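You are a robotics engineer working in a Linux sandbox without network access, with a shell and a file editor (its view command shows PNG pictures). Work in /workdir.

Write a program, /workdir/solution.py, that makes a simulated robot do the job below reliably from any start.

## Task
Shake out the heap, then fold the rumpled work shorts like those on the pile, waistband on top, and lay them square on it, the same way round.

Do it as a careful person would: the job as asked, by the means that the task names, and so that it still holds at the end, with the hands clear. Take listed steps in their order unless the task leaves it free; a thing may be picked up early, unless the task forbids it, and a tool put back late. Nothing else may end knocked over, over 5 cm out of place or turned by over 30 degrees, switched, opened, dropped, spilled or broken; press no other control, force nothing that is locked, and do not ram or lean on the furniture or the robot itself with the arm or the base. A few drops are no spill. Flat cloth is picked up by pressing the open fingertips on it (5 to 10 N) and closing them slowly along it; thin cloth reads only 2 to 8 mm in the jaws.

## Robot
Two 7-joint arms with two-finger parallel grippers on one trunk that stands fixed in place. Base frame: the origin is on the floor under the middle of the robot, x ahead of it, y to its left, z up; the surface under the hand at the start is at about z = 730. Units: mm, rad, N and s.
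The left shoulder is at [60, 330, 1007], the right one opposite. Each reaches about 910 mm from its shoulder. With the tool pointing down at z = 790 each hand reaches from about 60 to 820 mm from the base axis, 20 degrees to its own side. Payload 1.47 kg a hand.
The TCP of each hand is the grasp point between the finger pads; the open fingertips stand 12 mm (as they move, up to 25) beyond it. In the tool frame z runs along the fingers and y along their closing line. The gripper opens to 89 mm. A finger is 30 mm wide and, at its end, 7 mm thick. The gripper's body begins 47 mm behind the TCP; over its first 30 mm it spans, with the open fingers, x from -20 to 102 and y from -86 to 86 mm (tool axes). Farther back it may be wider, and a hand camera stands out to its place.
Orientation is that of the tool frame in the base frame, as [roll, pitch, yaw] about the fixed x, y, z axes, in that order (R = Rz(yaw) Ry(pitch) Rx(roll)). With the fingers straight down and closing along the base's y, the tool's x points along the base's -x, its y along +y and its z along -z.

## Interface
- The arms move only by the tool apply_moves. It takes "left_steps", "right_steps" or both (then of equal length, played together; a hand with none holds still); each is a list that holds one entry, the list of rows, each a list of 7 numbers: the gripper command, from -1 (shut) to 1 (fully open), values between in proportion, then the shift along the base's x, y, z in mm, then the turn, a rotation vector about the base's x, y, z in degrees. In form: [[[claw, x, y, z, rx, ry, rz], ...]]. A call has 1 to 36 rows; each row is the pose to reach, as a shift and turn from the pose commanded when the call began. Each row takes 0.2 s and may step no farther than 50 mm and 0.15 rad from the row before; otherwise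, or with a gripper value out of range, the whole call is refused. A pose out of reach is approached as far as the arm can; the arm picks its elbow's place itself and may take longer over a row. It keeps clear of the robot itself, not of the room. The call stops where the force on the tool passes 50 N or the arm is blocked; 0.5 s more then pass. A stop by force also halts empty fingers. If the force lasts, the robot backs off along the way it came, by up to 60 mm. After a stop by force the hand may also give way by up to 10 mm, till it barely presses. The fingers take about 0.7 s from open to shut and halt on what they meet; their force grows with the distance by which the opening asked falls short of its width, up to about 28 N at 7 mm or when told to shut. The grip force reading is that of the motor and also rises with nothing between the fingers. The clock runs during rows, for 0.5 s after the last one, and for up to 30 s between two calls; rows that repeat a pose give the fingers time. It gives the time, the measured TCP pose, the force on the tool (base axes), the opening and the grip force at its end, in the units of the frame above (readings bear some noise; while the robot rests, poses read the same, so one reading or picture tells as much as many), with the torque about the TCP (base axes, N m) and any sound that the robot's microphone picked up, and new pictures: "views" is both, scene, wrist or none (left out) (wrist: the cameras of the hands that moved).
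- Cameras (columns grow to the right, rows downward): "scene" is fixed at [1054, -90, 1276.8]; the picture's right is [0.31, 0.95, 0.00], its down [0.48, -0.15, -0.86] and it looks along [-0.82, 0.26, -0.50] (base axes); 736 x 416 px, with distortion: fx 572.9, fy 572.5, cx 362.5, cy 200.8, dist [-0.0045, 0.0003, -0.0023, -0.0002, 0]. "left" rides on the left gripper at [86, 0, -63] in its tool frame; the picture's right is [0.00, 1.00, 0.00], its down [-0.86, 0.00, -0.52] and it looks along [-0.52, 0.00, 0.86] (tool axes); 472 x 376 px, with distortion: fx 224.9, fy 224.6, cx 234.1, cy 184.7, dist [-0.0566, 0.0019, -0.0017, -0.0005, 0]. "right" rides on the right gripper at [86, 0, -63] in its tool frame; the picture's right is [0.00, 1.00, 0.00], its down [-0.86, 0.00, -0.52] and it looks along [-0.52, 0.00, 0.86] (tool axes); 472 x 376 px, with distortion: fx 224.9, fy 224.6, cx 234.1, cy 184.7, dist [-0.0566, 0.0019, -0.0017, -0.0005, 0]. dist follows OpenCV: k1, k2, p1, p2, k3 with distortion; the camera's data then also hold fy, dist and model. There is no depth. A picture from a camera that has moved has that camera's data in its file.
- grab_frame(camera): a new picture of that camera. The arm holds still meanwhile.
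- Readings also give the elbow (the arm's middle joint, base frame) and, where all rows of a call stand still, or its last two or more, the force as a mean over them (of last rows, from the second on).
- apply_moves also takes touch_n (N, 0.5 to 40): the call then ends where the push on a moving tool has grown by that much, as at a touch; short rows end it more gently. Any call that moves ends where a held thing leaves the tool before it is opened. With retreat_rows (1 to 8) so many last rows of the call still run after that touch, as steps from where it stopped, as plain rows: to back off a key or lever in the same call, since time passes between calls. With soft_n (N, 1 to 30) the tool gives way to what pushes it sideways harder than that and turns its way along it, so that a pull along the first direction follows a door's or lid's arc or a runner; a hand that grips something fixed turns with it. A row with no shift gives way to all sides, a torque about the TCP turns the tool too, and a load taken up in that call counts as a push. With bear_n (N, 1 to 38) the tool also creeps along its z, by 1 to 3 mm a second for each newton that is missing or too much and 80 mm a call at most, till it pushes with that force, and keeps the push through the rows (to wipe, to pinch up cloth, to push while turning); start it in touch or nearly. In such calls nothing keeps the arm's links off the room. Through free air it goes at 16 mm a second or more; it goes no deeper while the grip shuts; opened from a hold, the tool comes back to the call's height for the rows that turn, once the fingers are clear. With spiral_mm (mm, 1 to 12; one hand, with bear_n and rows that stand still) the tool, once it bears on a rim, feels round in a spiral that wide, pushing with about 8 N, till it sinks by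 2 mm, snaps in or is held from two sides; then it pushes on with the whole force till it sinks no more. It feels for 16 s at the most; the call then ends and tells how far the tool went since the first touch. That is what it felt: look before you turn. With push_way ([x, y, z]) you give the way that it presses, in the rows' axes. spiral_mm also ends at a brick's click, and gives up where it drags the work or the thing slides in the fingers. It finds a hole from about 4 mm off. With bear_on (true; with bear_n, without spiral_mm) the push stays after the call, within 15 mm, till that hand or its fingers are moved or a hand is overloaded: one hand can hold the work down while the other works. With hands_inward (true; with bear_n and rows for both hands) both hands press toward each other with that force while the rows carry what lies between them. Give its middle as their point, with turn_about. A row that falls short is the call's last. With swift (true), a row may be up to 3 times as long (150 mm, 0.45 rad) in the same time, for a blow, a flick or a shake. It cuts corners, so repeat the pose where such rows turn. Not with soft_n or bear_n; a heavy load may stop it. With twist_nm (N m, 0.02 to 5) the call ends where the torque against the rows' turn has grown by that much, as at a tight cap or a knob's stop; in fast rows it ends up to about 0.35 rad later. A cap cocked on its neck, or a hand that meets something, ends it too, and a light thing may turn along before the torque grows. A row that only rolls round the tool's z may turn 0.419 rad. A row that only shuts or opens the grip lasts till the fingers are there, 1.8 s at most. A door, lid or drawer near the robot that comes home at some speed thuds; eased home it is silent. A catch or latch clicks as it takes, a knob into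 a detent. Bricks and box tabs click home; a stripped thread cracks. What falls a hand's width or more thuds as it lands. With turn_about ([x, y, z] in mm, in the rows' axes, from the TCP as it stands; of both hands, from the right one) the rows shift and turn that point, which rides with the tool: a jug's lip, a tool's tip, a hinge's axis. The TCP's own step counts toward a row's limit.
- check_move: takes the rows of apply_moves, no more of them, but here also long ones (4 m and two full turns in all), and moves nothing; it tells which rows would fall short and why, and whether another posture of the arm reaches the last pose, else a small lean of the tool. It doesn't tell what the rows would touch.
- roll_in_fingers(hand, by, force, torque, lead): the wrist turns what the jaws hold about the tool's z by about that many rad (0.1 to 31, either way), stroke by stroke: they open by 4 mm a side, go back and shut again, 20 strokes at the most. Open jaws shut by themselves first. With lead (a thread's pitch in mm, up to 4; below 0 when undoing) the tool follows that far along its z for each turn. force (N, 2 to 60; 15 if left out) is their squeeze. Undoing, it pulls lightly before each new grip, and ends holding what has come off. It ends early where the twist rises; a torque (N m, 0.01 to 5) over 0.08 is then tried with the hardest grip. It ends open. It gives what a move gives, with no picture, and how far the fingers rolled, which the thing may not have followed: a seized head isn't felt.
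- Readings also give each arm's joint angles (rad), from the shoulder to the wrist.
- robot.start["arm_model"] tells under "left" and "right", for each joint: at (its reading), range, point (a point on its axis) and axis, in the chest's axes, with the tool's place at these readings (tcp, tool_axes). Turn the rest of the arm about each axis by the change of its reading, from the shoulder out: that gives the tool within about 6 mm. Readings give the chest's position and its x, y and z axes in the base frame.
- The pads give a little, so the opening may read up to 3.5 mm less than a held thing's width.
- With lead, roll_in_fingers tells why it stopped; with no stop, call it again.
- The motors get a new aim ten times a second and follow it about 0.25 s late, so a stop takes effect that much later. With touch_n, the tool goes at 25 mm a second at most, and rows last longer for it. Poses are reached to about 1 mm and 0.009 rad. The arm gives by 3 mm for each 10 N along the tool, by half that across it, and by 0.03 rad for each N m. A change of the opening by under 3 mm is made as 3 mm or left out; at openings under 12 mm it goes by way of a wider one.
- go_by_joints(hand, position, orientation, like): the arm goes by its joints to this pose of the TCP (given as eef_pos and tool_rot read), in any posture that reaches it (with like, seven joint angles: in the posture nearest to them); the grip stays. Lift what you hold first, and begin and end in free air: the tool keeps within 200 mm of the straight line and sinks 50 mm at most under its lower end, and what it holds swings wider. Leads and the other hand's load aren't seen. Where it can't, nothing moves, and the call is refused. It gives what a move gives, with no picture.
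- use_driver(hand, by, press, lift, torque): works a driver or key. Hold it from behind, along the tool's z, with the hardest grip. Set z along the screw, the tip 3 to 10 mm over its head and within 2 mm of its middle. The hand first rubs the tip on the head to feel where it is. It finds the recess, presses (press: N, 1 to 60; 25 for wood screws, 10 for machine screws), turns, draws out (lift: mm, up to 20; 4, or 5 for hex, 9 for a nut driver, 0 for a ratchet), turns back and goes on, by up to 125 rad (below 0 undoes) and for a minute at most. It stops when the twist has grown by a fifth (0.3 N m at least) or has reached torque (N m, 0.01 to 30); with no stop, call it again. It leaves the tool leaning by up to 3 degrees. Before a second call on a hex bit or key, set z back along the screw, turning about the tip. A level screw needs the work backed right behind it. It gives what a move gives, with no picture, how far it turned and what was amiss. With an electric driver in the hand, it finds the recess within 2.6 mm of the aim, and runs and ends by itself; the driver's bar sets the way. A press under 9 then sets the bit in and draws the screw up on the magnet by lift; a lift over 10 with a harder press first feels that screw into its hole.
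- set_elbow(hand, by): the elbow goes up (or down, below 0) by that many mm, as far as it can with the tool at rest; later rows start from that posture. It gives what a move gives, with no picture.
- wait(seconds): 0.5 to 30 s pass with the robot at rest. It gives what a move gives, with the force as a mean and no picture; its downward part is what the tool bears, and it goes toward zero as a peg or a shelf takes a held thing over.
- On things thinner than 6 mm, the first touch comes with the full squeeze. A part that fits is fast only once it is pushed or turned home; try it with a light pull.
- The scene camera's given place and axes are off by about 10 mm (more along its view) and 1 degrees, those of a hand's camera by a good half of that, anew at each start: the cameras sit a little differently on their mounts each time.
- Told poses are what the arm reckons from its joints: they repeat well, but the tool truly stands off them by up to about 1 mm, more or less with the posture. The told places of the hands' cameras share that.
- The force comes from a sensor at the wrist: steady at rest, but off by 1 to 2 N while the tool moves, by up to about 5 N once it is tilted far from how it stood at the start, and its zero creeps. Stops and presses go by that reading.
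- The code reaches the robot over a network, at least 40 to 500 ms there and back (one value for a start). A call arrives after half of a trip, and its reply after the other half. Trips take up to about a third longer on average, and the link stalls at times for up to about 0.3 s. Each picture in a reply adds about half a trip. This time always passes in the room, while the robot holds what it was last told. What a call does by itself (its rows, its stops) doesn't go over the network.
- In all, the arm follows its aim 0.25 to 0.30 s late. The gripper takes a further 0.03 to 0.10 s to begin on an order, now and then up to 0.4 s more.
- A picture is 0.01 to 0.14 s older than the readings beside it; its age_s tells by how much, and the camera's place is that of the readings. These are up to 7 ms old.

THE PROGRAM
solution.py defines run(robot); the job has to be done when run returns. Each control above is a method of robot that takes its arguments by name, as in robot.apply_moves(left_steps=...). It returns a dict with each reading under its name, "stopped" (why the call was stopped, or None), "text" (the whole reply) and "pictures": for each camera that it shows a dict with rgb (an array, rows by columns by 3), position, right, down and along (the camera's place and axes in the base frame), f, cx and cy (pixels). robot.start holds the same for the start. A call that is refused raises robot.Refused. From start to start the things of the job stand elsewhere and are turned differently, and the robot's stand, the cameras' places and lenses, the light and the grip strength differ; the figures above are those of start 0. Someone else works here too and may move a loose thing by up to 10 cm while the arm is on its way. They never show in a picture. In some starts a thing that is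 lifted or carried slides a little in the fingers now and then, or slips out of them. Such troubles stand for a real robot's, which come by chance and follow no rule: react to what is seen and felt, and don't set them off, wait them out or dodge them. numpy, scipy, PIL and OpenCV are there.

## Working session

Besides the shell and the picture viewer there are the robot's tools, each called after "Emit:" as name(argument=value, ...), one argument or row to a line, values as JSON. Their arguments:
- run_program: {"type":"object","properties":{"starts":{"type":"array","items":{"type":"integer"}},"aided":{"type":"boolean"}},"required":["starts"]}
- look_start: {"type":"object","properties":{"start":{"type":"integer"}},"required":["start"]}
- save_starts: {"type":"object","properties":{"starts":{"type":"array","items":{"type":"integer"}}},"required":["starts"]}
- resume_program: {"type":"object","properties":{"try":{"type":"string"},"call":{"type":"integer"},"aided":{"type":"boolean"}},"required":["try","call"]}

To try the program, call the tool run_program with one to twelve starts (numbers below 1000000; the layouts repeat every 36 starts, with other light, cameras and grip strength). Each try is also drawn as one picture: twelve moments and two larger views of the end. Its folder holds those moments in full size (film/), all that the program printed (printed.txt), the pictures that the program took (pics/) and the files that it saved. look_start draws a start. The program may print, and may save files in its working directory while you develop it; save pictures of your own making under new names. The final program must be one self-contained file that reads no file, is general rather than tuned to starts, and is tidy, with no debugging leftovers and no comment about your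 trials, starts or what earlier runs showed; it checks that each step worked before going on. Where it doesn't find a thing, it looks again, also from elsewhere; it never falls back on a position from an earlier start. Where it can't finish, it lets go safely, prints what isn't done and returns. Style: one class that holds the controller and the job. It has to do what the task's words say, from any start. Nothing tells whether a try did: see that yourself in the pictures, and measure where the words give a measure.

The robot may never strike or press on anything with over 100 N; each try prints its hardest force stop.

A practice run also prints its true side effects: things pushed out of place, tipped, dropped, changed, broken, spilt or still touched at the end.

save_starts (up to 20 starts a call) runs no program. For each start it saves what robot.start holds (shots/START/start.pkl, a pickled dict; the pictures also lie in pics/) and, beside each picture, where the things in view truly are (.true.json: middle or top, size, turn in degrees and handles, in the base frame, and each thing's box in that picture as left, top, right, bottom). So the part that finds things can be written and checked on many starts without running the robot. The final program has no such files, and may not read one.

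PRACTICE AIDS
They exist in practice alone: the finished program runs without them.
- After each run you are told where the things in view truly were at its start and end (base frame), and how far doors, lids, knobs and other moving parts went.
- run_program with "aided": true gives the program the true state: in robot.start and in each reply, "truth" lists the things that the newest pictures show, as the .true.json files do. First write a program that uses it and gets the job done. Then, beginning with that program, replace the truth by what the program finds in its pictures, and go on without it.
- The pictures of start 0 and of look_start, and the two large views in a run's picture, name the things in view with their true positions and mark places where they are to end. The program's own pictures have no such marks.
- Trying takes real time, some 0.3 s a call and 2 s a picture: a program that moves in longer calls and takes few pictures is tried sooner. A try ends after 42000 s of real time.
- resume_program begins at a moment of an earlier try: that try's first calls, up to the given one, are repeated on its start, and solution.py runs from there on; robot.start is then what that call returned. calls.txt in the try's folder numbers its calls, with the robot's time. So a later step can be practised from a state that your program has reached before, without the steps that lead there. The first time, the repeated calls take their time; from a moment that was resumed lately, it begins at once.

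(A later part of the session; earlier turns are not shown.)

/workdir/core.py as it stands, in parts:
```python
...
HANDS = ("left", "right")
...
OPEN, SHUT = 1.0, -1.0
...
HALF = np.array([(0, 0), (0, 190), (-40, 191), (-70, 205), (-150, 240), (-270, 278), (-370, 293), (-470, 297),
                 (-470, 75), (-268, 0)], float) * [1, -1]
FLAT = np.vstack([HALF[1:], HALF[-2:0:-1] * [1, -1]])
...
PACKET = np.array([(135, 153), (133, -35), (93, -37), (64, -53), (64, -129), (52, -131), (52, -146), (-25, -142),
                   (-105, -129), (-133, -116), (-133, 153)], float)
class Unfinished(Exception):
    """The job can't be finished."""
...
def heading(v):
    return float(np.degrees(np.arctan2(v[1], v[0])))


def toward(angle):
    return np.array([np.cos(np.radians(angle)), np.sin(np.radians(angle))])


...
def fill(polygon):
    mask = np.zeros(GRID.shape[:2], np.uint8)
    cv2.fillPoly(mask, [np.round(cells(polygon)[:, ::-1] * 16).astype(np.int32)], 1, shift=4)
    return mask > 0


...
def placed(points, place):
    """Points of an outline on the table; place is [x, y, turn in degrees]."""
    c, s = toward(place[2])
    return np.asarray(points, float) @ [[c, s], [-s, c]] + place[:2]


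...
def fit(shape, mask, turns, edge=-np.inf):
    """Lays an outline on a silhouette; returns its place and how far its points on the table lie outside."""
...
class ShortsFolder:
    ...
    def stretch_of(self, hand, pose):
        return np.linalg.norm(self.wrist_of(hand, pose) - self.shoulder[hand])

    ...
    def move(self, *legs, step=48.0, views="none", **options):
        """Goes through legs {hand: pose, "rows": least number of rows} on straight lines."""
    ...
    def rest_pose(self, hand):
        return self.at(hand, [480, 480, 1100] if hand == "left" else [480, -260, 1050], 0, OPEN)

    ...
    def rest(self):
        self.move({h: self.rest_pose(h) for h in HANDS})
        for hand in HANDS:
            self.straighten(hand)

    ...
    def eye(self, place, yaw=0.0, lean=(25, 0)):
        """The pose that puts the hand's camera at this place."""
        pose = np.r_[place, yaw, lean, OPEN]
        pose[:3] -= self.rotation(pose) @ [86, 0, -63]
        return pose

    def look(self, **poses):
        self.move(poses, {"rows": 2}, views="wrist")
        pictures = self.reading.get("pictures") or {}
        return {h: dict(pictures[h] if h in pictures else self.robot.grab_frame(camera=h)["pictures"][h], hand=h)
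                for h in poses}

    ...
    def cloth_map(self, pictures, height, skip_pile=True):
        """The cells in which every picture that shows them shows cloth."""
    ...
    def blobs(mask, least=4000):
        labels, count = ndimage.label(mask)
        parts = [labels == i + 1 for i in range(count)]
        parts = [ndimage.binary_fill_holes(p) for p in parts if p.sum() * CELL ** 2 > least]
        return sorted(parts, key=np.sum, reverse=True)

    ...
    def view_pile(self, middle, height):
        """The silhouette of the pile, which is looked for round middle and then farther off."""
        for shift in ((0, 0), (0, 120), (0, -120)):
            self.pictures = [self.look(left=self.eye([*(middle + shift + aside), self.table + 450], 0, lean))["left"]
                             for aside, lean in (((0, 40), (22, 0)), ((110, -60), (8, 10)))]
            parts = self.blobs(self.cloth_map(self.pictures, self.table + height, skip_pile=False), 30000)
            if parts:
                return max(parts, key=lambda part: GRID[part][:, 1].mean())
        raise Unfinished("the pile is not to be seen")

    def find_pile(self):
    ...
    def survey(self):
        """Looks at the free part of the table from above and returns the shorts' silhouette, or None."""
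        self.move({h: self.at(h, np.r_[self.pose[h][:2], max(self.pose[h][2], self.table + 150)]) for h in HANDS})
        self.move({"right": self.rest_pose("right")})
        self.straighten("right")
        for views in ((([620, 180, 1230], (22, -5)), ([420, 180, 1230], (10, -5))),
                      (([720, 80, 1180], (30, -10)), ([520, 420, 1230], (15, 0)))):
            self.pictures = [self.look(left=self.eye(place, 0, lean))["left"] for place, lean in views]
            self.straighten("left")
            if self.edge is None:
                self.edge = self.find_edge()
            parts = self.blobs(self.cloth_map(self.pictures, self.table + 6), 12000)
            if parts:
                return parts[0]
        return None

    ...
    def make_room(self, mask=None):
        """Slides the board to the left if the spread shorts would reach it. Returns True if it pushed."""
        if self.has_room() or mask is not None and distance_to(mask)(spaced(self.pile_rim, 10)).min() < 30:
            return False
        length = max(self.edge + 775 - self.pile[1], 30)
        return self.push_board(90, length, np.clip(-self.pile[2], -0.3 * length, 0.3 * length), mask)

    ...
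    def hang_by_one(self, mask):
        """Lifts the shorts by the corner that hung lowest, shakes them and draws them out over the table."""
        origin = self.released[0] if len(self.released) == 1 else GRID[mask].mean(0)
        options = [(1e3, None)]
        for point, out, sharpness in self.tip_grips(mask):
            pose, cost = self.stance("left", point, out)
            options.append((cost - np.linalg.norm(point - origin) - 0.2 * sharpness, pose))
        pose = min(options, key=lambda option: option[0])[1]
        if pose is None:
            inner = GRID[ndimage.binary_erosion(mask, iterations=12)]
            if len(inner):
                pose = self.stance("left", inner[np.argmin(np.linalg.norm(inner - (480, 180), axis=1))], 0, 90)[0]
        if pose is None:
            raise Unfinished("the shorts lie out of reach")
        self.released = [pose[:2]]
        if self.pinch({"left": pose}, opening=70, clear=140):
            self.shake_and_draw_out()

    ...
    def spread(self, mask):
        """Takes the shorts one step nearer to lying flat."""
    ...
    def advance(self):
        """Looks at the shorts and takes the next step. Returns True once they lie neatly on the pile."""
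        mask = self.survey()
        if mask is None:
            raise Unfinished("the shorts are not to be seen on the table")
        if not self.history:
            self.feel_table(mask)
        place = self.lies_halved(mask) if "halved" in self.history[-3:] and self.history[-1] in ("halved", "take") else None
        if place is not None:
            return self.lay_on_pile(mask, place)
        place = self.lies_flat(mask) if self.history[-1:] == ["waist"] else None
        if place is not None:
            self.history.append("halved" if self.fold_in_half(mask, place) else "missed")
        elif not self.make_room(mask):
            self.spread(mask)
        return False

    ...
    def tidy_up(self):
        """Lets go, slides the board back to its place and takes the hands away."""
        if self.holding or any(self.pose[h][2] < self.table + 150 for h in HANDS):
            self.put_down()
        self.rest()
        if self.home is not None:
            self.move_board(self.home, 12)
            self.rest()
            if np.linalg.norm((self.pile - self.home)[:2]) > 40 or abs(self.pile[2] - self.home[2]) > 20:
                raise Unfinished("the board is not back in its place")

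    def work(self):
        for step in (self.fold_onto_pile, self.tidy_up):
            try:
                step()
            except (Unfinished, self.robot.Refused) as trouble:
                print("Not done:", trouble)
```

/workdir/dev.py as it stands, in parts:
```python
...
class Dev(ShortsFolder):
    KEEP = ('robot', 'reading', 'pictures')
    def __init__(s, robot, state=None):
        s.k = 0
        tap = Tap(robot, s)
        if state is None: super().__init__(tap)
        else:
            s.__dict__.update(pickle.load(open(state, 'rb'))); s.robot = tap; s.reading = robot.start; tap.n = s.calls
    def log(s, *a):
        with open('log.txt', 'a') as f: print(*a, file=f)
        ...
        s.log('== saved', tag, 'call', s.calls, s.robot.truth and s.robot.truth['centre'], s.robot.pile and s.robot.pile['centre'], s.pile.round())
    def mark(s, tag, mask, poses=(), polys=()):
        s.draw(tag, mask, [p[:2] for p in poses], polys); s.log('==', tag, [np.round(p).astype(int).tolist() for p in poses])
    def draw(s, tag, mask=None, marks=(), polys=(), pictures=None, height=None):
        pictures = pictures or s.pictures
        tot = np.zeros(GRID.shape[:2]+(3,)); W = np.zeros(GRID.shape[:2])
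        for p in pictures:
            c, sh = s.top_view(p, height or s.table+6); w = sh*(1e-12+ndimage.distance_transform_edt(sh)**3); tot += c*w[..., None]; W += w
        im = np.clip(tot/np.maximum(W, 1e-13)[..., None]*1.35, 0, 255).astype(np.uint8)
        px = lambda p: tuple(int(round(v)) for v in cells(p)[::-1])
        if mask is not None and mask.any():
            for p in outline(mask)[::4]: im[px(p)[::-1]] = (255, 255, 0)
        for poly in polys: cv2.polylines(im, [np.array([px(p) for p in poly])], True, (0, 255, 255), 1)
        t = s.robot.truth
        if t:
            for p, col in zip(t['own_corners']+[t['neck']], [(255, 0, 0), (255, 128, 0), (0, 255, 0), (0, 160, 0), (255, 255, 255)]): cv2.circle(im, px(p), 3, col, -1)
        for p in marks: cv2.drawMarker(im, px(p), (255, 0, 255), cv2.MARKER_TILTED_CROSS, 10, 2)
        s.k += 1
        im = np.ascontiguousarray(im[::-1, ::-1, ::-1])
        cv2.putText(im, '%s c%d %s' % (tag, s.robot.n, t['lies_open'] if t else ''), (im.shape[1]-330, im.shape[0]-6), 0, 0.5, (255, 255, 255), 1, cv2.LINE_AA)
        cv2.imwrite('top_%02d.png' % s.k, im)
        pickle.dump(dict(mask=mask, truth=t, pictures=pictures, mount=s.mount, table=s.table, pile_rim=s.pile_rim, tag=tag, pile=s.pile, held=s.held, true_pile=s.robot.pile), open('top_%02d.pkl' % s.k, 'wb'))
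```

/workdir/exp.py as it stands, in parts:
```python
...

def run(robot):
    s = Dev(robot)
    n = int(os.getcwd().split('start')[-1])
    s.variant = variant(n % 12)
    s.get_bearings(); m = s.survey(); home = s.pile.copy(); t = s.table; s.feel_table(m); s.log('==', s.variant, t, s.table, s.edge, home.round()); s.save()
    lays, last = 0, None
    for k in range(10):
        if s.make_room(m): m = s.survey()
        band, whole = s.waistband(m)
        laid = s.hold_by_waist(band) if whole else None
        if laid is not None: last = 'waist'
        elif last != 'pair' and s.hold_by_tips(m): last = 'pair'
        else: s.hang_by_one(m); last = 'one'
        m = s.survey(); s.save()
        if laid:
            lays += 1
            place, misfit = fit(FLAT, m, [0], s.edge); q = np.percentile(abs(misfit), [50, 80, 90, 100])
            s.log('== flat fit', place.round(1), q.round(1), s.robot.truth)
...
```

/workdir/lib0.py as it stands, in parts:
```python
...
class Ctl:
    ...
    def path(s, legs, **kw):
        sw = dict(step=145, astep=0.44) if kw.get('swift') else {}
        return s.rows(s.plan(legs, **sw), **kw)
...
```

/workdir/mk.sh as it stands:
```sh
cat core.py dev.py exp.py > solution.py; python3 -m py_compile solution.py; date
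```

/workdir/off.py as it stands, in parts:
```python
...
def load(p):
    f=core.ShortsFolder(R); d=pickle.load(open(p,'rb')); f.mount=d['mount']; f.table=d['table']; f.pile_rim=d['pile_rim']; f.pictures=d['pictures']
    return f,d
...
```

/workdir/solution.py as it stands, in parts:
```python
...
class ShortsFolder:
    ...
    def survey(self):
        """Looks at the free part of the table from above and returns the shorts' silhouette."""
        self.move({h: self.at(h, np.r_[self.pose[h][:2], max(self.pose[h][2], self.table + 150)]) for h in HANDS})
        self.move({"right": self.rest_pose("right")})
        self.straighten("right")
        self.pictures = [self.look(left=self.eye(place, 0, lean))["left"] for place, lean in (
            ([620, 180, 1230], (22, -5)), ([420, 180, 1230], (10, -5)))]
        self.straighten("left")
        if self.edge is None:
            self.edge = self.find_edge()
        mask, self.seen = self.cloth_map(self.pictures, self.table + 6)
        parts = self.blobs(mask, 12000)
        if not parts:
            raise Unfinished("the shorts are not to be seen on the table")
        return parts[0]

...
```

```bash
cd /workdir && python3 - <<'EOF'
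s = open('core.py').read()
def sub(old, new, count=1):
    global s
    assert s.count(old) >= 1, old
    s = s.replace(old, new, count)
sub('''        self.released = [pose[:2]]
        if self.pinch({"left": pose}, opening=70''', '''        if self.pinch({"left": pose}, opening=70''')
sub('''and returns the shorts' silhouette, or None."""''', '''and returns the shorts' silhouette."""''')
sub('''            if parts:
                return parts[0]
        return None
''', '''            if parts:
                return parts[0]
        raise Unfinished("the shorts are not to be seen on the table")
''')
sub('''        if mask is None:
            raise Unfinished("the shorts are not to be seen on the table")
        if not self.history:''', '''        if not self.history:''')
sub('''        elif not self.make_room(mask):
            self.spread(mask)
''', '''        else:
            self.spread(self.survey() if self.make_room(mask) else mask)
''')
sub('''if self.holding or any(self.pose[h][2] < self.table + 150 for h in HANDS):''', '''if any(pose[6] < OPEN or pose[2] < self.table + 150 for pose in self.pose.values()):''')
open('core.py', 'w').write(s)

d = open('dev.py').read()
i = d.index('    def mark(s'); j = d.index('    def draw(s')
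d = d[:i] + '''    film = None; mask = None; drapes = 0; limit = 760; redo_until = 430
    def play(s, rows, **o):
        if s.film and o.get('views') == 'none' and 'bear_n' not in o: o['views'] = s.film
        return super().play(rows, **o)
    def filmed(s, kind, f, *a):
        s.film = kind
        try: return f(*a)
        finally: s.film = None
    def advance(s):
        if s.reading['t'] > s.limit and s.history[-1] not in ('halved', 'take'):
            s.survey(); s.draw('end', s.mask); raise Unfinished('time')
        s.save(' '.join(s.history[-3:]))
        return super().advance()
    def survey(s):
        s.mask = super().survey(); s.seen = s.pictures; s.polys = []
        return s.mask
    def waistband(s, mask):
        r = super().waistband(mask)
        if r[0] is not None: s.polys.append(r[0]); s.log('== band', round(np.linalg.norm(r[0][-1]-r[0][0])), r[2])
        return r
    def pinch(s, poses, *a, **k):
        tag = s.history[-1] if not s.stage else s.stage
        s.draw(tag, s.mask, [p[:2] for p in poses.values()], s.polys, pictures=s.seen); s.log('==', tag, [np.round(p).astype(int).tolist() for p in poses.values()])
        ok = super().pinch(poses, *a, **k)
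        if not ok: s.log('== pinch failed')
        return ok
    stage = None
    def brief(s):
        t = s.robot.truth
        return t and (np.round(t['own_corners']+[t['neck']]).astype(int).tolist(), t['top_z'], t['lies_open'])
    def lies_flat(s, mask):
        place, m = fit(FLAT, mask, [0], s.edge); r = super().lies_flat(mask); s.polys.append(placed(FLAT, place))
        s.log('== flat fit', place.round(1), np.percentile(abs(m), [50, 90, 100]).round(1), r is not None, s.brief()); return r
    def lies_halved(s, mask):
        place, m = fit(HALF, mask, [0], s.edge); r = super().lies_halved(mask); s.polys.append(placed(HALF, place))
        s.log('== half fit', place.round(1), np.percentile(abs(m), [50, 90, 100]).round(1), r is not None, s.brief()); return r
    def lift_pair(s, *a):
        g = super().lift_pair(*a); s.log('== gap', round(g)); return g
    def fold_in_half(s, *a):
        s.stage = 'fold'
        try: return s.filmed('scene', super().fold_in_half, *a)
        finally: s.stage = None
    def drape_on_pile(s, *a):
        return s.filmed('both', super().drape_on_pile, *a)
    def hanging_offset(s):
        d = super().hanging_offset(); s.log('== offset', d); return d
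    def put_down(s):
        s.log('== put down', s.holding); return super().put_down()
    def measure_packet(s):
        beyond, waist = super().measure_packet(); pile = s.pile; s.drapes += 1
        s.draw('final', None, [], [placed(PACKET, pile)], height=s.table+50)
        t = s.robot.truth; loc = lambda p: np.r_[placed(np.array(p[:2])-pile[:2], [0, 0, -pile[2]]), p[2]-774].round().astype(int).tolist()
        s.log('== final beyond', beyond.round(), 'waist', None if waist is None else waist[[0, -1]].round(), *(('top', t['top_z']-774, 'corners', [loc(p) for p in t['corners']], 'own', [loc(p) for p in t['own_corners']], 'neck', loc(t['neck'])) if t else ()))
        pictures = s.pictures; s.move({'left': s.rest_pose('left')})
        side = s.look(right=s.eye([*placed([0, -330], pile), s.table+230], pile[2]+80, 70*toward(pile[2]+80)))['right']
        cv2.imwrite('side_%d.png' % s.drapes, side['rgb'][..., ::-1]); s.move({'right': s.rest_pose('right')}); s.pictures = pictures
        s.save('draped')
        return beyond, waist
    def lies_neatly(s):
        return super().lies_neatly() and s.reading['t'] > s.redo_until
''' + d[j:]
d = d.replace("KEEP = ('robot', 'reading', 'pictures')", "KEEP = ('robot', 'reading')").replace("held=s.held, ", "held=s.released, history=s.history, ")
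open('dev.py', 'w').write(d)
open('exp.py', 'w').write('''

def run(robot):
    global STROKE
    n = int(os.getcwd().split('start')[-1])
    STROKE = (45., 0.)[n % 2]
    s = Dev(robot)
    s.work()
    print(' '.join(s.history), '| real', round(time.time()-s.robot.t0))
''')
EOF
cat > tmp/dry.py <<'EOF'
"""dry run of solution.py on a kinematic fake robot with recorded survey pictures"""
import sys, os, pickle, glob, random, numpy as np
from scipy.spatial.transform import Rotation as Rot
sys.path.insert(0, '/workdir'); os.makedirs('/tmp/dry_start1', exist_ok=True); os.chdir('/tmp/dry_start1')
import solution as S
st = pickle.load(open('/workdir/shots/0/start.pkl', 'rb'))
class Fake:
    class Refused(Exception): pass
    start = st
    def __init__(s, slip): s.r = dict(st, stopped=None, text=''); s.slip = slip; s.n = 0
    def apply_moves(s, views='none', **kw):
        r = dict(s.r, stopped=None, text=''); s.n += 1
        for h in S.HANDS:
            if h+'_steps' not in kw: continue
            rows = np.array(kw[h+'_steps'][0]); k = 3 if kw.get('swift') else 1
            assert 1 <= len(rows) <= 36 and abs(rows[:, 0]).max() <= 1
            d = np.linalg.norm(np.diff(np.vstack([[0, 0, 0], rows[:, 1:4]]), axis=0), axis=1).max()
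            R = Rot.from_rotvec(np.vstack([[0, 0, 0], rows[:, 4:]]), degrees=True); a = (R[1:]*R[:-1].inv()).magnitude().max()
            assert d <= 50*k and a <= .15*k, (d, a)
            r[h+'_eef_pos'] = list(np.array(r[h+'_eef_pos'])+rows[-1, 1:4])
            r[h+'_tool_rot'] = list((R[-1]*Rot.from_euler('xyz', r[h+'_tool_rot'])).as_euler('xyz'))
            was = r[h+'_width']; r[h+'_width'] = 4. if rows[-1, 0] == -1 else (rows[-1, 0]+1)*44.5
            if was == 4 and r[h+'_width'] == 4 and random.random() < s.slip: r[h+'_width'] = 0.; r['stopped'] = 'x'; r['text'] = 'stopped in row 1 (%s hand): the held thing left the tool' % h
            elif was == 0 and r[h+'_width'] == 4: r[h+'_width'] = 0.
            q = list(r[h+'_joint angles']); P = np.array(r[h+'_eef_pos']); yaw = s.owner.want[h]
            q[6] = np.radians(yaw-S.heading(P-s.owner.shoulder[h]))*(1 if h == 'left' else -1); q[2] = 0; r[h+'_joint angles'] = q
            if s.owner.stretch_of(h, np.r_[P, yaw, s.owner.lean[h], 0]) > 649: print('FAR', h, P.round(), s.owner.history[-1:])
        r['t'] += .2*len(rows)+.6; r['pictures'] = {h: dict(s.owner.pictures[0]) for h in S.HANDS} if s.owner.pictures else {}
        s.r = r; return r
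base = getattr(S, 'Dev', S.ShortsFolder)
class Dry(base):
    limit = 1e9; redo_until = 0
    want = {}; lean = {}
    def play(s, rows, **o):
        for h, p in rows[-1].items(): s.want[h] = p[3]; s.lean[h] = p[4:6]
        return super().play(rows, **o)
    def get_bearings(s):
        d = s.data[0]; s.mount = d['mount']; s.pile = d['pile']; s.pile_rim = d['pile_rim']; s.home = s.pile.copy(); s.edge = -78.; s.pictures = d['pictures']
    def survey(s):
        s.rest(); d = s.data[min(s.i, len(s.data)-1)]; s.i += 1; s.pictures = s.seen = d['pictures']; s.mask = d['mask']; s.polys = []; return d['mask']
    def find_pile(s): s.pile_rim = S.placed(S.PACKET, s.pile); return True
    def view_pile(s, middle, height): return S.fill(S.placed(S.PACKET, s.pile))
    def push_board(s, way, length, turn, mask):
        ok = super().push_board(way, length, turn, mask)
        if ok: s.pile = s.pile+np.r_[length*S.toward(s.pile[2]+way+turn/2), turn]; s.find_pile()
        return ok
    def save(s, tag=''): pass
for seed, (run, slip, redo) in enumerate([(sys.argv[1], 0, 0), (sys.argv[1], 0, 1e9), (sys.argv[1], .08, 0), (sys.argv[2], .03, 0)]):
    random.seed(seed); S.ROUNDS = 11
    f = Fake(slip); s = Dry(f); f.owner = s; s.i = 0; s.redo_until = redo
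    s.data = [d for d in (pickle.load(open(p, 'rb')) for p in sorted(glob.glob('/workdir/runs/%s/top_*.pkl' % run))) if d['tag'] != 'final' and (d['tag'] != 'patted' or d['mask'] is not None)]
    for d in s.data:
        if d['mask'] is None:
            s.mount = d['mount']; s.pile_rim = d['pile_rim']; d['mask'] = s.blobs(s.cloth_map(d['pictures'], 736))[0]
    s.data.insert(1, s.data[1])
    s.work(); print(s.history, f.n, round(f.r['t']))
EOF
sh mk.sh; timeout 550 python3 tmp/dry.py 019_start2 019_start5 2>&1 | tail -40
```

```text
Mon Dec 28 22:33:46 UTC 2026
['one', 'tips', 'tips', 'waist', 'halved', 'waist', 'halved', 'take'] 119 273
Not done: the shorts could not be folded neatly
['one', 'tips', 'tips', 'waist', 'halved', 'waist', 'halved', 'take', 'one', 'tips', 'tips'] 163 372
Not done: the shorts could not be folded neatly
['one', 'tips', 'tips', 'waist', 'missed', 'waist', 'missed', 'waist', 'tips', 'tips', 'tips', 'missed', 'one', 'missed'] 136 290
Not done: the shorts could not be folded neatly
['one', 'one', 'tips', 'tips', 'tips', 'one', 'tips', 'tips', 'tips', 'waist', 'halved'] 147 325
```

Emit:
run_program(
  starts=[0,8,9,10,15,16,17,18,19,20,23,25],
  aided=true,
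)

```text
start 0: the program ran to its end; ended at 799 s after 347 calls; force stops 0; side effects: none; picture: runs/021_start0/film.png
truly, at the start (base frame, mm): blue work shorts middle [545.0, 196.0, 763.0], its own corners (two of the hem, then the upper outer ends) [[596.0, 187.0, 731.0], [591.0, 305.0, 731.0], [482.0, 318.0, 733.0], [456.0, 169.0, 733.0]], the middle of its top edge [528.0, 273.0, 731.0], 18% lying open
truly, at the end (base frame, mm): blue work shorts middle [494.0, 171.0, 734.0], its own corners (two of the hem, then the upper outer ends) [[256.0, -65.0, 734.0], [256.0, 445.0, 745.0], [722.0, 337.0, 735.0], [715.0, 3.0, 749.0]], the middle of its top edge [733.0, 163.0, 732.0], 93% lying open; folded blue work shorts middle [542.0, 660.0, 766.0], turned -79.0 degrees; folded blue work shorts middle [536.0, 664.0, 750.0], turned -82.0 degrees; clothes board middle [545.0, 666.0, 736.0], turned -80.0 degrees
Not done: time
one tips waist missed waist missed waist missed waist missed waist missed waist missed waist missed waist missed waist missed waist | real 5273

start 8: the program ran to its end; ended at 785 s after 309 calls; force stops 0; side effects: none; picture: runs/021_start8/film.png
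truly, at the start (base frame, mm): blue work shorts middle [545.0, 196.0, 763.0], its own corners (two of the hem, then the upper outer ends) [[596.0, 187.0, 731.0], [591.0, 305.0, 731.0], [482.0, 318.0, 733.0], [456.0, 169.0, 733.0]], the middle of its top edge [528.0, 274.0, 731.0], 18% lying open; folded blue work shorts middle [508.0, 689.0, 766.0], turned -97.0 degrees; clothes board middle [512.0, 694.0, 736.0], turned -98.0 degrees; folded blue work shorts middle [501.0, 697.0, 750.0], turned -99.0 degrees
truly, at the end (base frame, mm): blue work shorts middle [488.0, 167.0, 734.0], its own corners (two of the hem, then the upper outer ends) [[247.0, 382.0, 734.0], [253.0, -100.0, 691.0], [717.0, -14.0, 740.0], [720.0, 338.0, 744.0]], the middle of its top edge [718.0, 165.0, 735.0], 86% lying open; folded blue work shorts middle [508.0, 689.0, 766.0], turned -97.0 degrees; folded blue work shorts middle [501.0, 697.0, 750.0], turned -99.0 degrees; clothes board middle [512.0, 694.0, 736.0], turned -98.0 degrees
Not done: time
one one tips tips tips waist waist waist waist tips waist waist waist waist tips tips waist | real 6540

start 9: the program ran to its end; ended at 541 s after 212 calls; force stops 0; side effects: none; picture: runs/021_start9/film.png
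truly, at the start (base frame, mm): blue work shorts middle [534.0, 217.0, 763.0], its own corners (two of the hem, then the upper outer ends) [[511.0, 264.0, 731.0], [502.0, 151.0, 731.0], [501.0, 157.0, 761.0], [477.0, 222.0, 732.0]], the middle of its top edge [554.0, 129.0, 782.0], 20% lying open
truly, at the end (base frame, mm): blue work shorts middle [570.0, 709.0, 787.0], its own corners (two of the hem, then the upper outer ends) [[662.0, 583.0, 776.0], [624.0, 588.0, 779.0], [687.0, 721.0, 812.0], [701.0, 672.0, 779.0]], the middle of its top edge [723.0, 819.0, 787.0], 31% lying open; folded blue work shorts middle [589.0, 686.0, 766.0], turned -82.0 degrees; folded blue work shorts middle [583.0, 689.0, 750.0], turned -85.0 degrees; clothes board middle [592.0, 692.0, 736.0], turned -83.0 degrees
one tips waist missed waist missed waist halved take | real 3740

start 10: the program ran to its end; ended at 608 s after 206 calls; force stops 0; side effects: work shorts on the floor; picture: runs/021_start10/film.png
truly, at the start (base frame, mm): blue work shorts middle [533.0, 217.0, 763.0], its own corners (two of the hem, then the upper outer ends) [[511.0, 264.0, 731.0], [502.0, 151.0, 731.0], [501.0, 158.0, 761.0], [476.0, 222.0, 732.0]], the middle of its top edge [554.0, 130.0, 782.0], 20% lying open; folded blue work shorts middle [516.0, 607.0, 766.0], turned -90.0 degrees; folded blue work shorts middle [508.0, 605.0, 750.0], turned -92.0 degrees; clothes board middle [520.0, 612.0, 736.0], turned -91.0 degrees
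truly, at the end (base frame, mm): blue work shorts middle [610.0, -169.0, 24.0], its own corners (two of the hem, then the upper outer ends) [[798.0, -91.0, 12.0], [641.0, -35.0, 12.0], [650.0, -264.0, 3.0], [645.0, -219.0, 18.0]], the middle of its top edge [520.0, -250.0, 11.0], 26% lying open; folded blue work shorts middle [518.0, 609.0, 766.0], turned -90.0 degrees; folded blue work shorts middle [510.0, 607.0, 750.0], turned -92.0 degrees; clothes board middle [522.0, 614.0, 736.0], turned -91.0 degrees
Not done: the shorts are not to be seen on the table
one waist waist waist waist tips tips waist waist halved | real 4673

start 15: the program ran to its end; ended at 719 s after 274 calls; force stops 0; side effects: none; picture: runs/021_start15/film.png
truly, at the start (base frame, mm): blue work shorts middle [545.0, 224.0, 763.0], its own corners (two of the hem, then the upper outer ends) [[494.0, 233.0, 731.0], [499.0, 115.0, 731.0], [608.0, 102.0, 733.0], [634.0, 251.0, 733.0]], the middle of its top edge [562.0, 147.0, 731.0], 18% lying open; folded blue work shorts middle [572.0, 633.0, 766.0], turned -77.0 degrees; folded blue work shorts middle [566.0, 639.0, 750.0], turned -79.0 degrees; clothes board middle [574.0, 639.0, 736.0], turned -78.0 degrees
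truly, at the end (base frame, mm): blue work shorts middle [540.0, 627.0, 785.0], its own corners (two of the hem, then the upper outer ends) [[604.0, 512.0, 775.0], [617.0, 468.0, 755.0], [695.0, 608.0, 780.0], [665.0, 651.0, 803.0]], the middle of its top edge [655.0, 791.0, 776.0], 32% lying open; folded blue work shorts middle [564.0, 639.0, 766.0], turned -77.0 degrees; folded blue work shorts middle [558.0, 645.0, 750.0], turned -80.0 degrees; clothes board middle [566.0, 645.0, 736.0], turned -79.0 degrees
one tips tips waist missed one missed one tips tips waist halved take | real 5357

start 16: the program ran to its end; ended at 223 s after 84 calls; force stops 0; side effects: work shorts on the floor; picture: runs/021_start16/film.png
truly, at the start (base frame, mm): blue work shorts middle [545.0, 196.0, 763.0], its own corners (two of the hem, then the upper outer ends) [[596.0, 187.0, 731.0], [591.0, 305.0, 731.0], [482.0, 318.0, 733.0], [456.0, 169.0, 733.0]], the middle of its top edge [528.0, 273.0, 731.0], 18% lying open; folded blue work shorts middle [556.0, 700.0, 766.0], turned -89.0 degrees; clothes board middle [559.0, 705.0, 736.0], turned -90.0 degrees; folded blue work shorts middle [548.0, 697.0, 750.0], turned -92.0 degrees
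truly, at the end (base frame, mm): blue work shorts middle [629.0, -152.0, 30.0], its own corners (two of the hem, then the upper outer ends) [[767.0, -69.0, 18.0], [666.0, -97.0, 3.0], [617.0, -236.0, 2.0], [597.0, -278.0, 48.0]], the middle of its top edge [486.0, -158.0, 2.0], 20% lying open; folded blue work shorts middle [556.0, 700.0, 766.0], turned -89.0 degrees; folded blue work shorts middle [548.0, 697.0, 750.0], turned -92.0 degrees; clothes board middle [559.0, 705.0, 736.0], turned -90.0 degrees
Not done: the shorts are not to be seen on the table
one tips waist halved | real 1654

start 17: the program ran to its end; ended at 797 s after 313 calls; force stops 0; side effects: none; picture: runs/021_start17/film.png
truly, at the start (base frame, mm): blue work shorts middle [534.0, 217.0, 763.0], its own corners (two of the hem, then the upper outer ends) [[511.0, 264.0, 731.0], [502.0, 151.0, 731.0], [501.0, 157.0, 761.0], [477.0, 222.0, 732.0]], the middle of its top edge [554.0, 129.0, 782.0], 20% lying open
truly, at the end (base frame, mm): blue work shorts middle [512.0, 154.0, 732.0], its own corners (two of the hem, then the upper outer ends) [[266.0, 442.0, 746.0], [296.0, -93.0, 660.0], [731.0, -21.0, 732.0], [727.0, 331.0, 750.0]], the middle of its top edge [736.0, 157.0, 731.0], 90% lying open; folded blue work shorts middle [535.0, 708.0, 766.0], turned -101.0 degrees; folded blue work shorts middle [532.0, 717.0, 750.0], turned -104.0 degrees; clothes board middle [540.0, 712.0, 736.0], turned -102.0 degrees
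Not done: time
one tips waist missed one tips tips waist waist missed waist missed waist missed waist missed waist missed waist missed | real 5497

start 18: the program ran to its end; ended at 604 s after 250 calls; force stops 0; side effects: none; picture: runs/021_start18/film.png
truly, at the start (base frame, mm): blue work shorts middle [533.0, 217.0, 763.0], its own corners (two of the hem, then the upper outer ends) [[511.0, 264.0, 731.0], [502.0, 151.0, 731.0], [501.0, 158.0, 761.0], [476.0, 222.0, 732.0]], the middle of its top edge [554.0, 130.0, 782.0], 20% lying open; folded blue work shorts middle [502.0, 653.0, 766.0], turned -83.0 degrees; folded blue work shorts middle [495.0, 655.0, 750.0], turned -85.0 degrees; clothes board middle [505.0, 659.0, 736.0], turned -84.0 degrees
truly, at the end (base frame, mm): blue work shorts middle [484.0, 648.0, 784.0], its own corners (two of the hem, then the upper outer ends) [[532.0, 463.0, 765.0], [543.0, 522.0, 779.0], [610.0, 657.0, 809.0], [632.0, 613.0, 782.0]], the middle of its top edge [643.0, 763.0, 785.0], 34% lying open; folded blue work shorts middle [502.0, 639.0, 766.0], turned -82.0 degrees; folded blue work shorts middle [495.0, 641.0, 750.0], turned -85.0 degrees; clothes board middle [505.0, 644.0, 736.0], turned -84.0 degrees
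one tips waist waist waist missed waist missed waist halved take | real 4554

start 19: the program ran to its end; ended at 821 s after 306 calls; force stops 0; side effects: none; picture: runs/021_start19/film.png
truly, at the start (base frame, mm): blue work shorts middle [534.0, 217.0, 763.0], its own corners (two of the hem, then the upper outer ends) [[511.0, 264.0, 731.0], [502.0, 151.0, 731.0], [501.0, 157.0, 761.0], [477.0, 222.0, 732.0]], the middle of its top edge [554.0, 129.0, 782.0], 20% lying open
truly, at the end (base frame, mm): blue work shorts middle [503.0, 171.0, 733.0], its own corners (two of the hem, then the upper outer ends) [[273.0, -96.0, 695.0], [283.0, 458.0, 739.0], [733.0, 347.0, 741.0], [727.0, -11.0, 745.0]], the middle of its top edge [742.0, 163.0, 733.0], 94% lying open; folded blue work shorts middle [510.0, 682.0, 766.0], turned -94.0 degrees; folded blue work shorts middle [501.0, 686.0, 750.0], turned -96.0 degrees; clothes board middle [514.0, 687.0, 736.0], turned -95.0 degrees
Not done: time
one tips waist halved take one waist tips tips waist missed waist missed waist missed | real 5610

start 20: the program ran to its end; ended at 991 s after 357 calls; force stops 0; side effects: none; picture: runs/021_start20/film.png
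truly, at the start (base frame, mm): blue work shorts middle [533.0, 217.0, 763.0], its own corners (two of the hem, then the upper outer ends) [[511.0, 264.0, 731.0], [502.0, 151.0, 731.0], [501.0, 158.0, 761.0], [476.0, 222.0, 732.0]], the middle of its top edge [554.0, 130.0, 782.0], 20% lying open; folded blue work shorts middle [582.0, 619.0, 766.0], turned -102.0 degrees; folded blue work shorts middle [580.0, 629.0, 750.0], turned -104.0 degrees; clothes board middle [587.0, 623.0, 736.0], turned -103.0 degrees
truly, at the end (base frame, mm): blue work shorts middle [559.0, 649.0, 785.0], its own corners (two of the hem, then the upper outer ends) [[571.0, 493.0, 778.0], [596.0, 525.0, 779.0], [686.0, 591.0, 796.0], [697.0, 556.0, 788.0]], the middle of its top edge [731.0, 727.0, 781.0], 31% lying open; folded blue work shorts middle [579.0, 618.0, 766.0], turned -100.0 degrees; folded blue work shorts middle [576.0, 627.0, 750.0], turned -103.0 degrees; clothes board middle [584.0, 622.0, 736.0], turned -102.0 degrees
one tips waist waist waist waist tips tips tips one tips missed one waist halved take | real 6380

start 23: the program ran to its end; ended at 912 s after 349 calls; force stops 1, the hardest at 50 N; side effects: none; picture: runs/021_start23/film.png
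truly, at the start (base frame, mm): blue work shorts middle [544.0, 224.0, 763.0], its own corners (two of the hem, then the upper outer ends) [[494.0, 234.0, 731.0], [499.0, 115.0, 731.0], [607.0, 102.0, 733.0], [634.0, 252.0, 733.0]], the middle of its top edge [562.0, 147.0, 731.0], 18% lying open; folded blue work shorts middle [521.0, 668.0, 766.0], turned -104.0 degrees; clothes board middle [526.0, 672.0, 736.0], turned -105.0 degrees; folded blue work shorts middle [520.0, 678.0, 750.0], turned -106.0 degrees
truly, at the end (base frame, mm): blue work shorts middle [409.0, 373.0, 743.0], its own corners (two of the hem, then the upper outer ends) [[260.0, 66.0, 736.0], [313.0, 478.0, 763.0], [496.0, 500.0, 760.0], [619.0, 300.0, 744.0]], the middle of its top edge [599.0, 457.0, 733.0], 49% lying open; folded blue work shorts middle [484.0, 661.0, 766.0], turned -99.0 degrees; folded blue work shorts middle [479.0, 668.0, 750.0], turned -101.0 degrees; clothes board middle [492.0, 694.0, 736.0], turned -96.0 degrees
Not done: time
one tips waist missed waist halved take one tips tips tips one tips waist waist waist | real 6054

start 25: the program ran to its end; ended at 671 s after 255 calls; force stops 0; side effects: none; picture: runs/021_start25/film.png
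truly, at the start (base frame, mm): blue work shorts middle [533.0, 217.0, 763.0], its own corners (two of the hem, then the upper outer ends) [[511.0, 264.0, 731.0], [502.0, 151.0, 731.0], [501.0, 158.0, 761.0], [476.0, 222.0, 732.0]], the middle of its top edge [554.0, 130.0, 782.0], 20% lying open; folded blue work shorts middle [577.0, 614.0, 766.0], turned -106.0 degrees; clothes board middle [583.0, 618.0, 736.0], turned -107.0 degrees; folded blue work shorts middle [579.0, 626.0, 750.0], turned -109.0 degrees
truly, at the end (base frame, mm): blue work shorts middle [561.0, 650.0, 788.0], its own corners (two of the hem, then the upper outer ends) [[598.0, 496.0, 783.0], [571.0, 504.0, 776.0], [675.0, 601.0, 813.0], [664.0, 555.0, 776.0]], the middle of its top edge [749.0, 670.0, 782.0], 32% lying open; folded blue work shorts middle [573.0, 620.0, 766.0], turned -105.0 degrees; folded blue work shorts middle [573.0, 632.0, 750.0], turned -108.0 degrees; clothes board middle [578.0, 624.0, 736.0], turned -106.0 degrees
one tips waist waist waist waist tips tips waist halved take | real 4801
```

```bash
cd /workdir; python3 - <<'EOF'
import glob,re
for d in sorted(glob.glob('runs/021_*'),key=lambda d:int(d.split('start')[-1])):
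    L=open(d+'/log.txt').read().split('\n')
    for i,l in enumerate(L):
        if l.startswith('== fold'):
            out=[]
            for m in L[i+1:i+10]:
                if m.startswith('== saved'): break
                w=re.findall(r'w([\d.]+/\d+)',m)
                out.append(','.join(w)+('!' if 'stopped' in m else '') if w else m[3:9])
            print(d[14:], l[8:], ' '.join(out[3:]))
EOF
```

```text
0 [[612, 344, 754, -22, 0, 0, -1], [329, 410, 757, 84, 3, 25, -1]] 2.0/21,0.0/22 2.0/21,0.0/23 44.1/0,44.7/0 44.1/0,44.7/0 pinch 
0 [[616, 358, 754, -21, 0, 0, -1], [333, 434, 757, 78, 7, 34, -1]] 2.3/11,0.0/23 2.3/11,0.0/23 44.4/0,44.1/0 44.4/0,44.1/0 pinch 
0 [[620, 363, 754, -20, 0, 0, -1], [338, 439, 757, 79, 7, 34, -1]] 2.3/14,0.0/21 2.3/14,0.0/21 44.1/0,44.7/0 44.4/0,44.7/0 pinch 
0 [[618, 366, 754, -23, 0, 0, -1], [338, 438, 757, 82, 5, 35, -1]] 2.0/28,0.0/23 2.0/28,0.0/23 44.1/0,44.1/0 44.1/0,44.1/0 pinch 
0 [[619, 368, 754, -19, 0, 0, -1], [335, 434, 757, 81, 6, 35, -1]] 2.0/20,0.0/22 2.0/19,0.0/22 44.4/0,44.1/0 44.4/0,44.1/0 pinch 
0 [[622, 364, 754, -20, 0, 0, -1], [340, 436, 757, 81, 6, 35, -1]] 2.0/23,0.0/4 2.0/23,0.0/3 44.1/0,44.1/0 44.1/0,44.1/0 pinch 
0 [[615, 361, 754, -17, 0, 0, -1], [334, 423, 757, 88, 1, 30, -1]] 2.3/23,0.0/18 2.3/22,0.0/19 44.4/0,44.7/0 44.4/0,44.7/0 pinch 
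0 [[617, 365, 754, -15, 0, 0, -1], [333, 427, 757, 84, 3, 30, -1]] 2.3/28,0.0/23 2.3/28,0.0/23 44.4/0,44.1/0 44.4/0,44.1/0 pinch 
0 [[621, 366, 754, -21, 0, 0, -1], [341, 436, 757, 84, 4, 35, -1]] 2.3/29,0.0/21 2.3/28,0.0/21 44.4/0,44.1/0 44.4/0,44.1/0 pinch 
9 [[627, 358, 755, -19, 0, 0, -1], [344, 426, 757, 80, 5, 30, -1]] 2.3/12,0.0/1 2.3/12,0.0/0 44.5/0,44.7/0 44.5/0,44.7/0 pinch 
9 [[635, 354, 755, -20, 0, 0, -1], [353, 424, 757, 81, 5, 35, -1]] 2.1/22,0.0/2 2.1/22,0.0/0! 43.9/0,43.9/0 43.9/0,43.9/0 pinch 
9 [[626, 348, 755, -22, 0, 0, -1], [346, 420, 757, 84, 3, 30, -1]] 2.3/20,3.1/4 2.3/20,2.1/28 2.1/20,2.1/28 2.1/19,2.1/27 40.0/0,40.0/0
10 [[613, 338, 754, -20, 0, 0, -1], [330, 400, 756, 82, 3, 20, -1]] 2.7/11,3.9/11 2.7/11,3.9/10 2.7/11,3.9/10 2.7/12,3.9/10 39.6/0,39.9/0
15 [[621, 356, 754, -18, 0, 0, -1], [336, 415, 757, 82, 3, 25, -1]] 1.1/18,2.2/11 1.1/19,2.2/11 0.7/17,2.2/11 0.7/18,2.2/11 39.6/0,40.0/0
15 [[624, 369, 754, -25, 0, 0, -1], [345, 426, 757, 85, 3, 30, -1]] 2.5/22,2.9/3 2.5/21,2.9/4 2.5/21,2.9/3 2.5/22,2.9/3 40.3/0,39.6/0
16 [[629, 335, 754, -19, 0, 0, -1], [349, 406, 757, 85, 2, 25, -1]] 2.5/21,4.3/28 2.5/21,4.0/28 2.5/21,4.0/28 2.5/21,4.0/28 40.3/0,40.0/0
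17 [[623, 348, 755, -23, 0, 0, -1], [342, 418, 757, 82, 4, 30, -1]] 1.9/20,3.5/6 1.9/20,2.9/5 1.9/20,0.0/19! 1.9/21,0.0/20 40.0/0,40.0/0
17 [[635, 358, 755, -19, 0, 0, -1], [351, 422, 757, 79, 6, 29, -1]] 2.6/22,0.0/3 2.6/23,0.0/2 44.5/0,44.2/0 44.5/0,44.2/0 pinch 
17 [[630, 356, 755, -20, 0, 0, -1], [346, 425, 757, 78, 6, 29, -1]] 2.9/16,0.0/8 2.6/16,0.0/9 44.5/0,44.2/0 44.5/0,44.2/0 pinch 
17 [[628, 348, 755, -18, 0, 0, -1], [342, 410, 757, 79, 5, 25, -1]] 2.6/11,0.0/14 2.6/12,0.0/14 44.5/0,44.2/0 44.5/0,44.2/0 pinch 
17 [[630, 362, 755, -18, 0, 0, -1], [348, 426, 757, 82, 4, 30, -1]] 2.9/18,0.0/6 2.6/18,0.0/7 44.8/0,44.8/0 44.8/0,44.8/0 pinch 
17 [[633, 362, 755, -17, 0, 0, -1], [350, 424, 757, 82, 4, 30, -1]] 2.9/9,0.0/12 2.9/9,0.0/12 44.8/0,44.8/0 44.8/0,44.8/0 pinch 
17 [[630, 356, 755, -16, 0, 0, -1], [345, 414, 757, 82, 4, 30, -1]] 2.9/10,0.0/20 2.9/10,0.0/20 44.8/0,44.2/0 44.8/0,44.2/0 pinch  44.8/0,44.2/0
18 [[632, 344, 754, -23, 0, 0, -1], [352, 420, 757, 81, 5, 30, -1]] 2.0/17,0.0/5 2.0/17,0.0/5 44.1/0,44.9/0 44.1/0,44.9/0 pinch 
18 [[626, 358, 754, -21, 0, 0, -1], [346, 436, 757, 81, 5, 35, -1]] 2.3/21,0.8/0 2.3/21,0.0/17 44.1/0,44.9/0 44.1/0,44.9/0 pinch 
18 [[625, 355, 754, -21, 0, 0, -1], [346, 430, 757, 83, 4, 35, -1]] 2.7/19,2.0/5 2.3/19,2.0/5 2.3/18,2.0/5 2.3/18,2.3/5 40.6/0,40.2/0
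19 [[622, 352, 756, -19, 0, 0, -1], [345, 411, 759, 93, -1, 30, -1]] 2.3/28,2.3/7 2.3/28,2.3/7 2.3/29,2.3/6 2.3/28,2.3/7 39.9/0,40.3/0
19 [[630, 360, 756, -19, 0, 0, -1], [347, 423, 759, 79, 6, 29, -1]] 2.6/13,0.0/14 2.3/12,0.0/14 44.9/0,44.9/0 44.9/0,44.9/0 pinch 
19 [[630, 358, 756, -18, 0, 0, -1], [347, 417, 759, 84, 3, 30, -1]] 2.3/28,0.0/14 2.3/28,0.0/13 44.6/0,43.9/0 44.6/0,43.9/0 pinch 
19 [[636, 364, 756, -22, 0, 0, -1], [360, 428, 759, 90, 0, 35, -1]] 2.3/24,0.0/22 2.3/24,0.0/23 44.6/0,44.9/0 44.6/0,44.9/0 pinch  44.6/0,44.9/0
20 [[613, 352, 754, -22, 0, 0, -1], [335, 410, 757, 90, 0, 25, -1]] 2.6/21,3.5/5 2.6/22,2.9/3 2.6/21,2.9/4 2.9/21,3.2/4 39.7/0,40.0/0
23 [[625, 358, 755, -21, 0, 0, -1], [343, 418, 758, 81, 5, 30, -1]] 2.0/21,0.0/7 2.0/21,0.0/7 44.0/0,44.0/0 44.0/0,44.0/0 pinch 
23 [[634, 362, 755, -23, 0, 0, -1], [355, 432, 758, 84, 4, 35, -1]] 2.4/9,2.4/8 2.4/10,2.4/8 2.4/10,2.4/8 2.4/10,2.4/9 40.0/0,39.6/0
25 [[628, 353, 755, -18, 0, 0, -1], [345, 413, 757, 81, 4, 25, -1]] 2.4/14,3.5/6 2.4/13,3.3/4 2.4/13,2.9/3 2.9/14,2.9/4 40.5/0,40.0/0
```

```bash
cd /workdir && for s in 0 8 10 16 18 20 9 15 17 19 23 25; do echo "-- $s"; grep -E '^== (gap|flat fit|half fit|band)' runs/021_start$s/log.txt | sed -e 's/ (\[\[.*//' | awk '/band/{b=$3 $4} /gap/{g=$3} /fit/{print b, g, $0}' | sed 's/== //; s/  */ /g' | head -9; done
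```

```text
-- 0
373True 340 flat fit [729.9 151.4 2.6] [ 2.1 12. 25.1] True
364True 332 flat fit [ 7.231e+02 1.624e+02 -3.000e-01] [ 2.3 11.4 27.6] True
352True 322 flat fit [724.1 166.7 -0.8] [ 2.3 11.3 31. ] True
342True 309 flat fit [ 7.236e+02 1.692e+02 -7.000e-01] [ 2.4 14.1 33.2] True
348True 313 flat fit [7.281e+02 1.714e+02 5.000e-01] [ 1.8 12.9 30.4] True
348True 312 flat fit [ 7.272e+02 1.679e+02 -5.000e-01] [ 2. 13.7 34.1] True
346True 314 flat fit [726.5 167.5 1.3] [ 2.3 15.3 36.7] True
352True 315 flat fit [729.1 171.8 1.6] [ 1.9 13.8 31.9] True
349True 309 flat fit [ 7.280e+02 1.696e+02 -2.000e-01] [ 1.6 14.3 32.6] True
-- 8
365True 336 flat fit [724.2 168.9 0.8] [ 6.1 44.5 53.8] False
361True 331 flat fit [721.6 166.3 1.4] [ 7.3 41.6 50.4] False
360True 331 flat fit [724. 163.4 1.1] [ 6.4 40.5 49.6] False
360True 333 flat fit [722.7 170.2 2.4] [ 6.9 42.6 52.4] False
301False 250 flat fit [711.7 252.6 13.1] [ 33.4 117.6 143.4] False
356True 332 flat fit [723.9 166.4 1.3] [ 6.5 45.2 51.6] False
357True 331 flat fit [728.8 173.9 1.9] [ 7.1 50. 53.4] False
361True 335 flat fit [723.4 165.5 1.4] [ 6.1 43.8 49.5] False
-- 10
286False 242 flat fit [729. 105.3 2.9] [ 6.8 92.4 158.2] False
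336False 296 flat fit [681. 182.5 4.7] [12.5 44.9 55. ] False
328False 289 flat fit [ 7.206e+02 1.624e+02 -1.000e-01] [ 4.2 38.9 54.5] False
316False 271 flat fit [726.8 178. 0.9] [ 4.1 39.1 54.4] False
354True 318 flat fit [750.7 116.3 1.5] [ 3.2 10.5 26.6] False
336True 303 flat fit [728.1 142.8 2. ] [ 3.2 13.3 31.3] True
-- 16
372True 334 flat fit [7.377e+02 1.368e+02 3.000e-01] [ 2.6 10.6 31.5] True
-- 18
378True 348 flat fit [ 7.302e+02 1.386e+02 -1.000e-01] [ 3.1 94.1 240.2] False
374True 342 flat fit [742.8 134.1 -0. ] [ 2.2 92.3 233. ] False
369True 341 flat fit [ 7.396e+02 1.433e+02 -3.000e-01] [ 2.8 11.5 25.7] True
361True 325 flat fit [727.7 158.8 -1.6] [ 2.1 11.8 26.6] True
357True 324 flat fit [727.3 156.7 -1.3] [ 1.9 12.1 28.5] True
357True 324 half fit [7.218e+02 1.599e+02 2.000e-01] [ 3.2 15. 29.7] True
357True 324 half fit [7.216e+02 1.601e+02 3.000e-01] [ 3.2 15.4 29.6] True
-- 20
381False 337 flat fit [739.2 166.9 8. ] [ 8.8 75.7 198.7] False
368False 330 flat fit [736.3 171.7 5.7] [ 4.6 81.5 217.6] False
364True 332 flat fit [7.463e+02 1.320e+02 1.000e-01] [ 3.1 93.3 231.4] False
365True 333 flat fit [7.461e+02 1.323e+02 1.000e-01] [ 2.8 91.6 230.1] False
342True 332 flat fit [728.4 155.7 1.8] [ 3.2 12.6 25.3] True
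342True 332 half fit [702.5 159.4 10.4] [ 3.2 16.7 36.6] True
342True 332 half fit [701.3 160.1 10.9] [ 2.9 19.4 38.1] True
-- 9
372True 338 flat fit [7.350e+02 1.591e+02 3.000e-01] [ 2.5 9.9 26.9] True
361True 328 flat fit [ 7.405e+02 1.545e+02 -5.000e-01] [ 2.8 11.5 28.1] True
353True 322 flat fit [7.347e+02 1.515e+02 2.000e-01] [ 2.9 13. 28.4] True
353True 322 half fit [715.4 155.7 4.9] [ 3.9 20.8 28.4] True
353True 322 half fit [715.1 155.4 5. ] [ 3.8 20.5 28.2] True
-- 15
380True 346 flat fit [735.8 162.9 2.2] [ 1.9 10. 28.5] True
336True 330 flat fit [7.353e+02 1.713e+02 6.000e-01] [ 4. 11.7 24.8] True
336True 330 half fit [721.6 175.5 3.4] [ 4.9 9.4 19.9] True
336True 330 half fit [720.8 176.2 3.7] [ 4.5 9.3 19.8] True
-- 17
372True 341 flat fit [7.329e+02 1.529e+02 3.000e-01] [ 1.8 12.9 29. ] True
372True 570 flat fit [736.4 249.8 1. ] [ 19.6 85.8 132.9] False
359True 328 flat fit [742.2 157.8 0. ] [ 4.4 10. 25.2] True
352True 321 flat fit [7.383e+02 1.594e+02 2.000e-01] [ 3.8 12. 28. ] True
351True 317 flat fit [740.7 153.8 1.6] [ 4.2 12.2 26.3] True
346False 308 flat fit [7.377e+02 1.627e+02 1.000e-01] [ 4.6 14.9 24.2] True
364True 335 flat fit [7.426e+02 1.632e+02 7.000e-01] [ 4. 14. 22.6] True
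359True 329 flat fit [742.2 158.6 1.6] [ 3.5 13.7 24. ] True
-- 19
377False 341 flat fit [734. 154.7 1.2] [ 2.5 9.8 27.8] True
377False 341 half fit [723.7 157.1 3. ] [ 3.8 15.6 20.2] True
377False 341 half fit [723.5 155.2 2.9] [ 4.1 15.9 20. ] True
296False 256 flat fit [753.2 40.8 15. ] [ 16.7 69.2 141.6] False
371True 343 flat fit [737.7 161. 0. ] [ 2.3 10. 29. ] True
364True 333 flat fit [740.7 162.3 1.1] [ 1.8 11.7 31.2] True
363True 328 flat fit [ 7.424e+02 1.646e+02 -5.000e-01] [ 2.1 12.7 31.9] True
-- 23
377True 341 flat fit [7.362e+02 1.599e+02 7.000e-01] [ 2.1 11.5 29.7] True
369True 334 flat fit [739.8 161.7 -0.8] [ 1.7 10.4 30.3] True
369True 334 half fit [726.8 161.8 1.5] [ 2.7 21.7 32.6] True
369True 334 half fit [727.9 160.9 0.9] [ 3.1 21.5 31.1] True
375True 564 flat fit [634.5 159.8 -20.5] [ 34.4 151.9 193.8] False
345True 564 flat fit [634.2 159.8 -20.5] [ 34.4 152.4 194. ] False
-- 25
337False 296 flat fit [727.8 159.8 -0. ] [ 3.6 30.8 52.5] False
337True 304 flat fit [ 7.345e+02 1.468e+02 -6.000e-01] [ 4.5 24.9 44.8] False
338True 310 flat fit [743.7 148.6 2.3] [ 5.1 23.4 40.5] False
340False 297 flat fit [733.2 168.7 -1.6] [ 8. 25.6 37.4] False
370True 331 flat fit [739.3 154.5 1.1] [ 2.6 13.5 24. ] True
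370True 331 half fit [726.8 151.9 3.7] [ 2.3 15. 31.3] True
370True 331 half fit [727.1 151.7 3.6] [ 2.1 14.8 31.2] True
```

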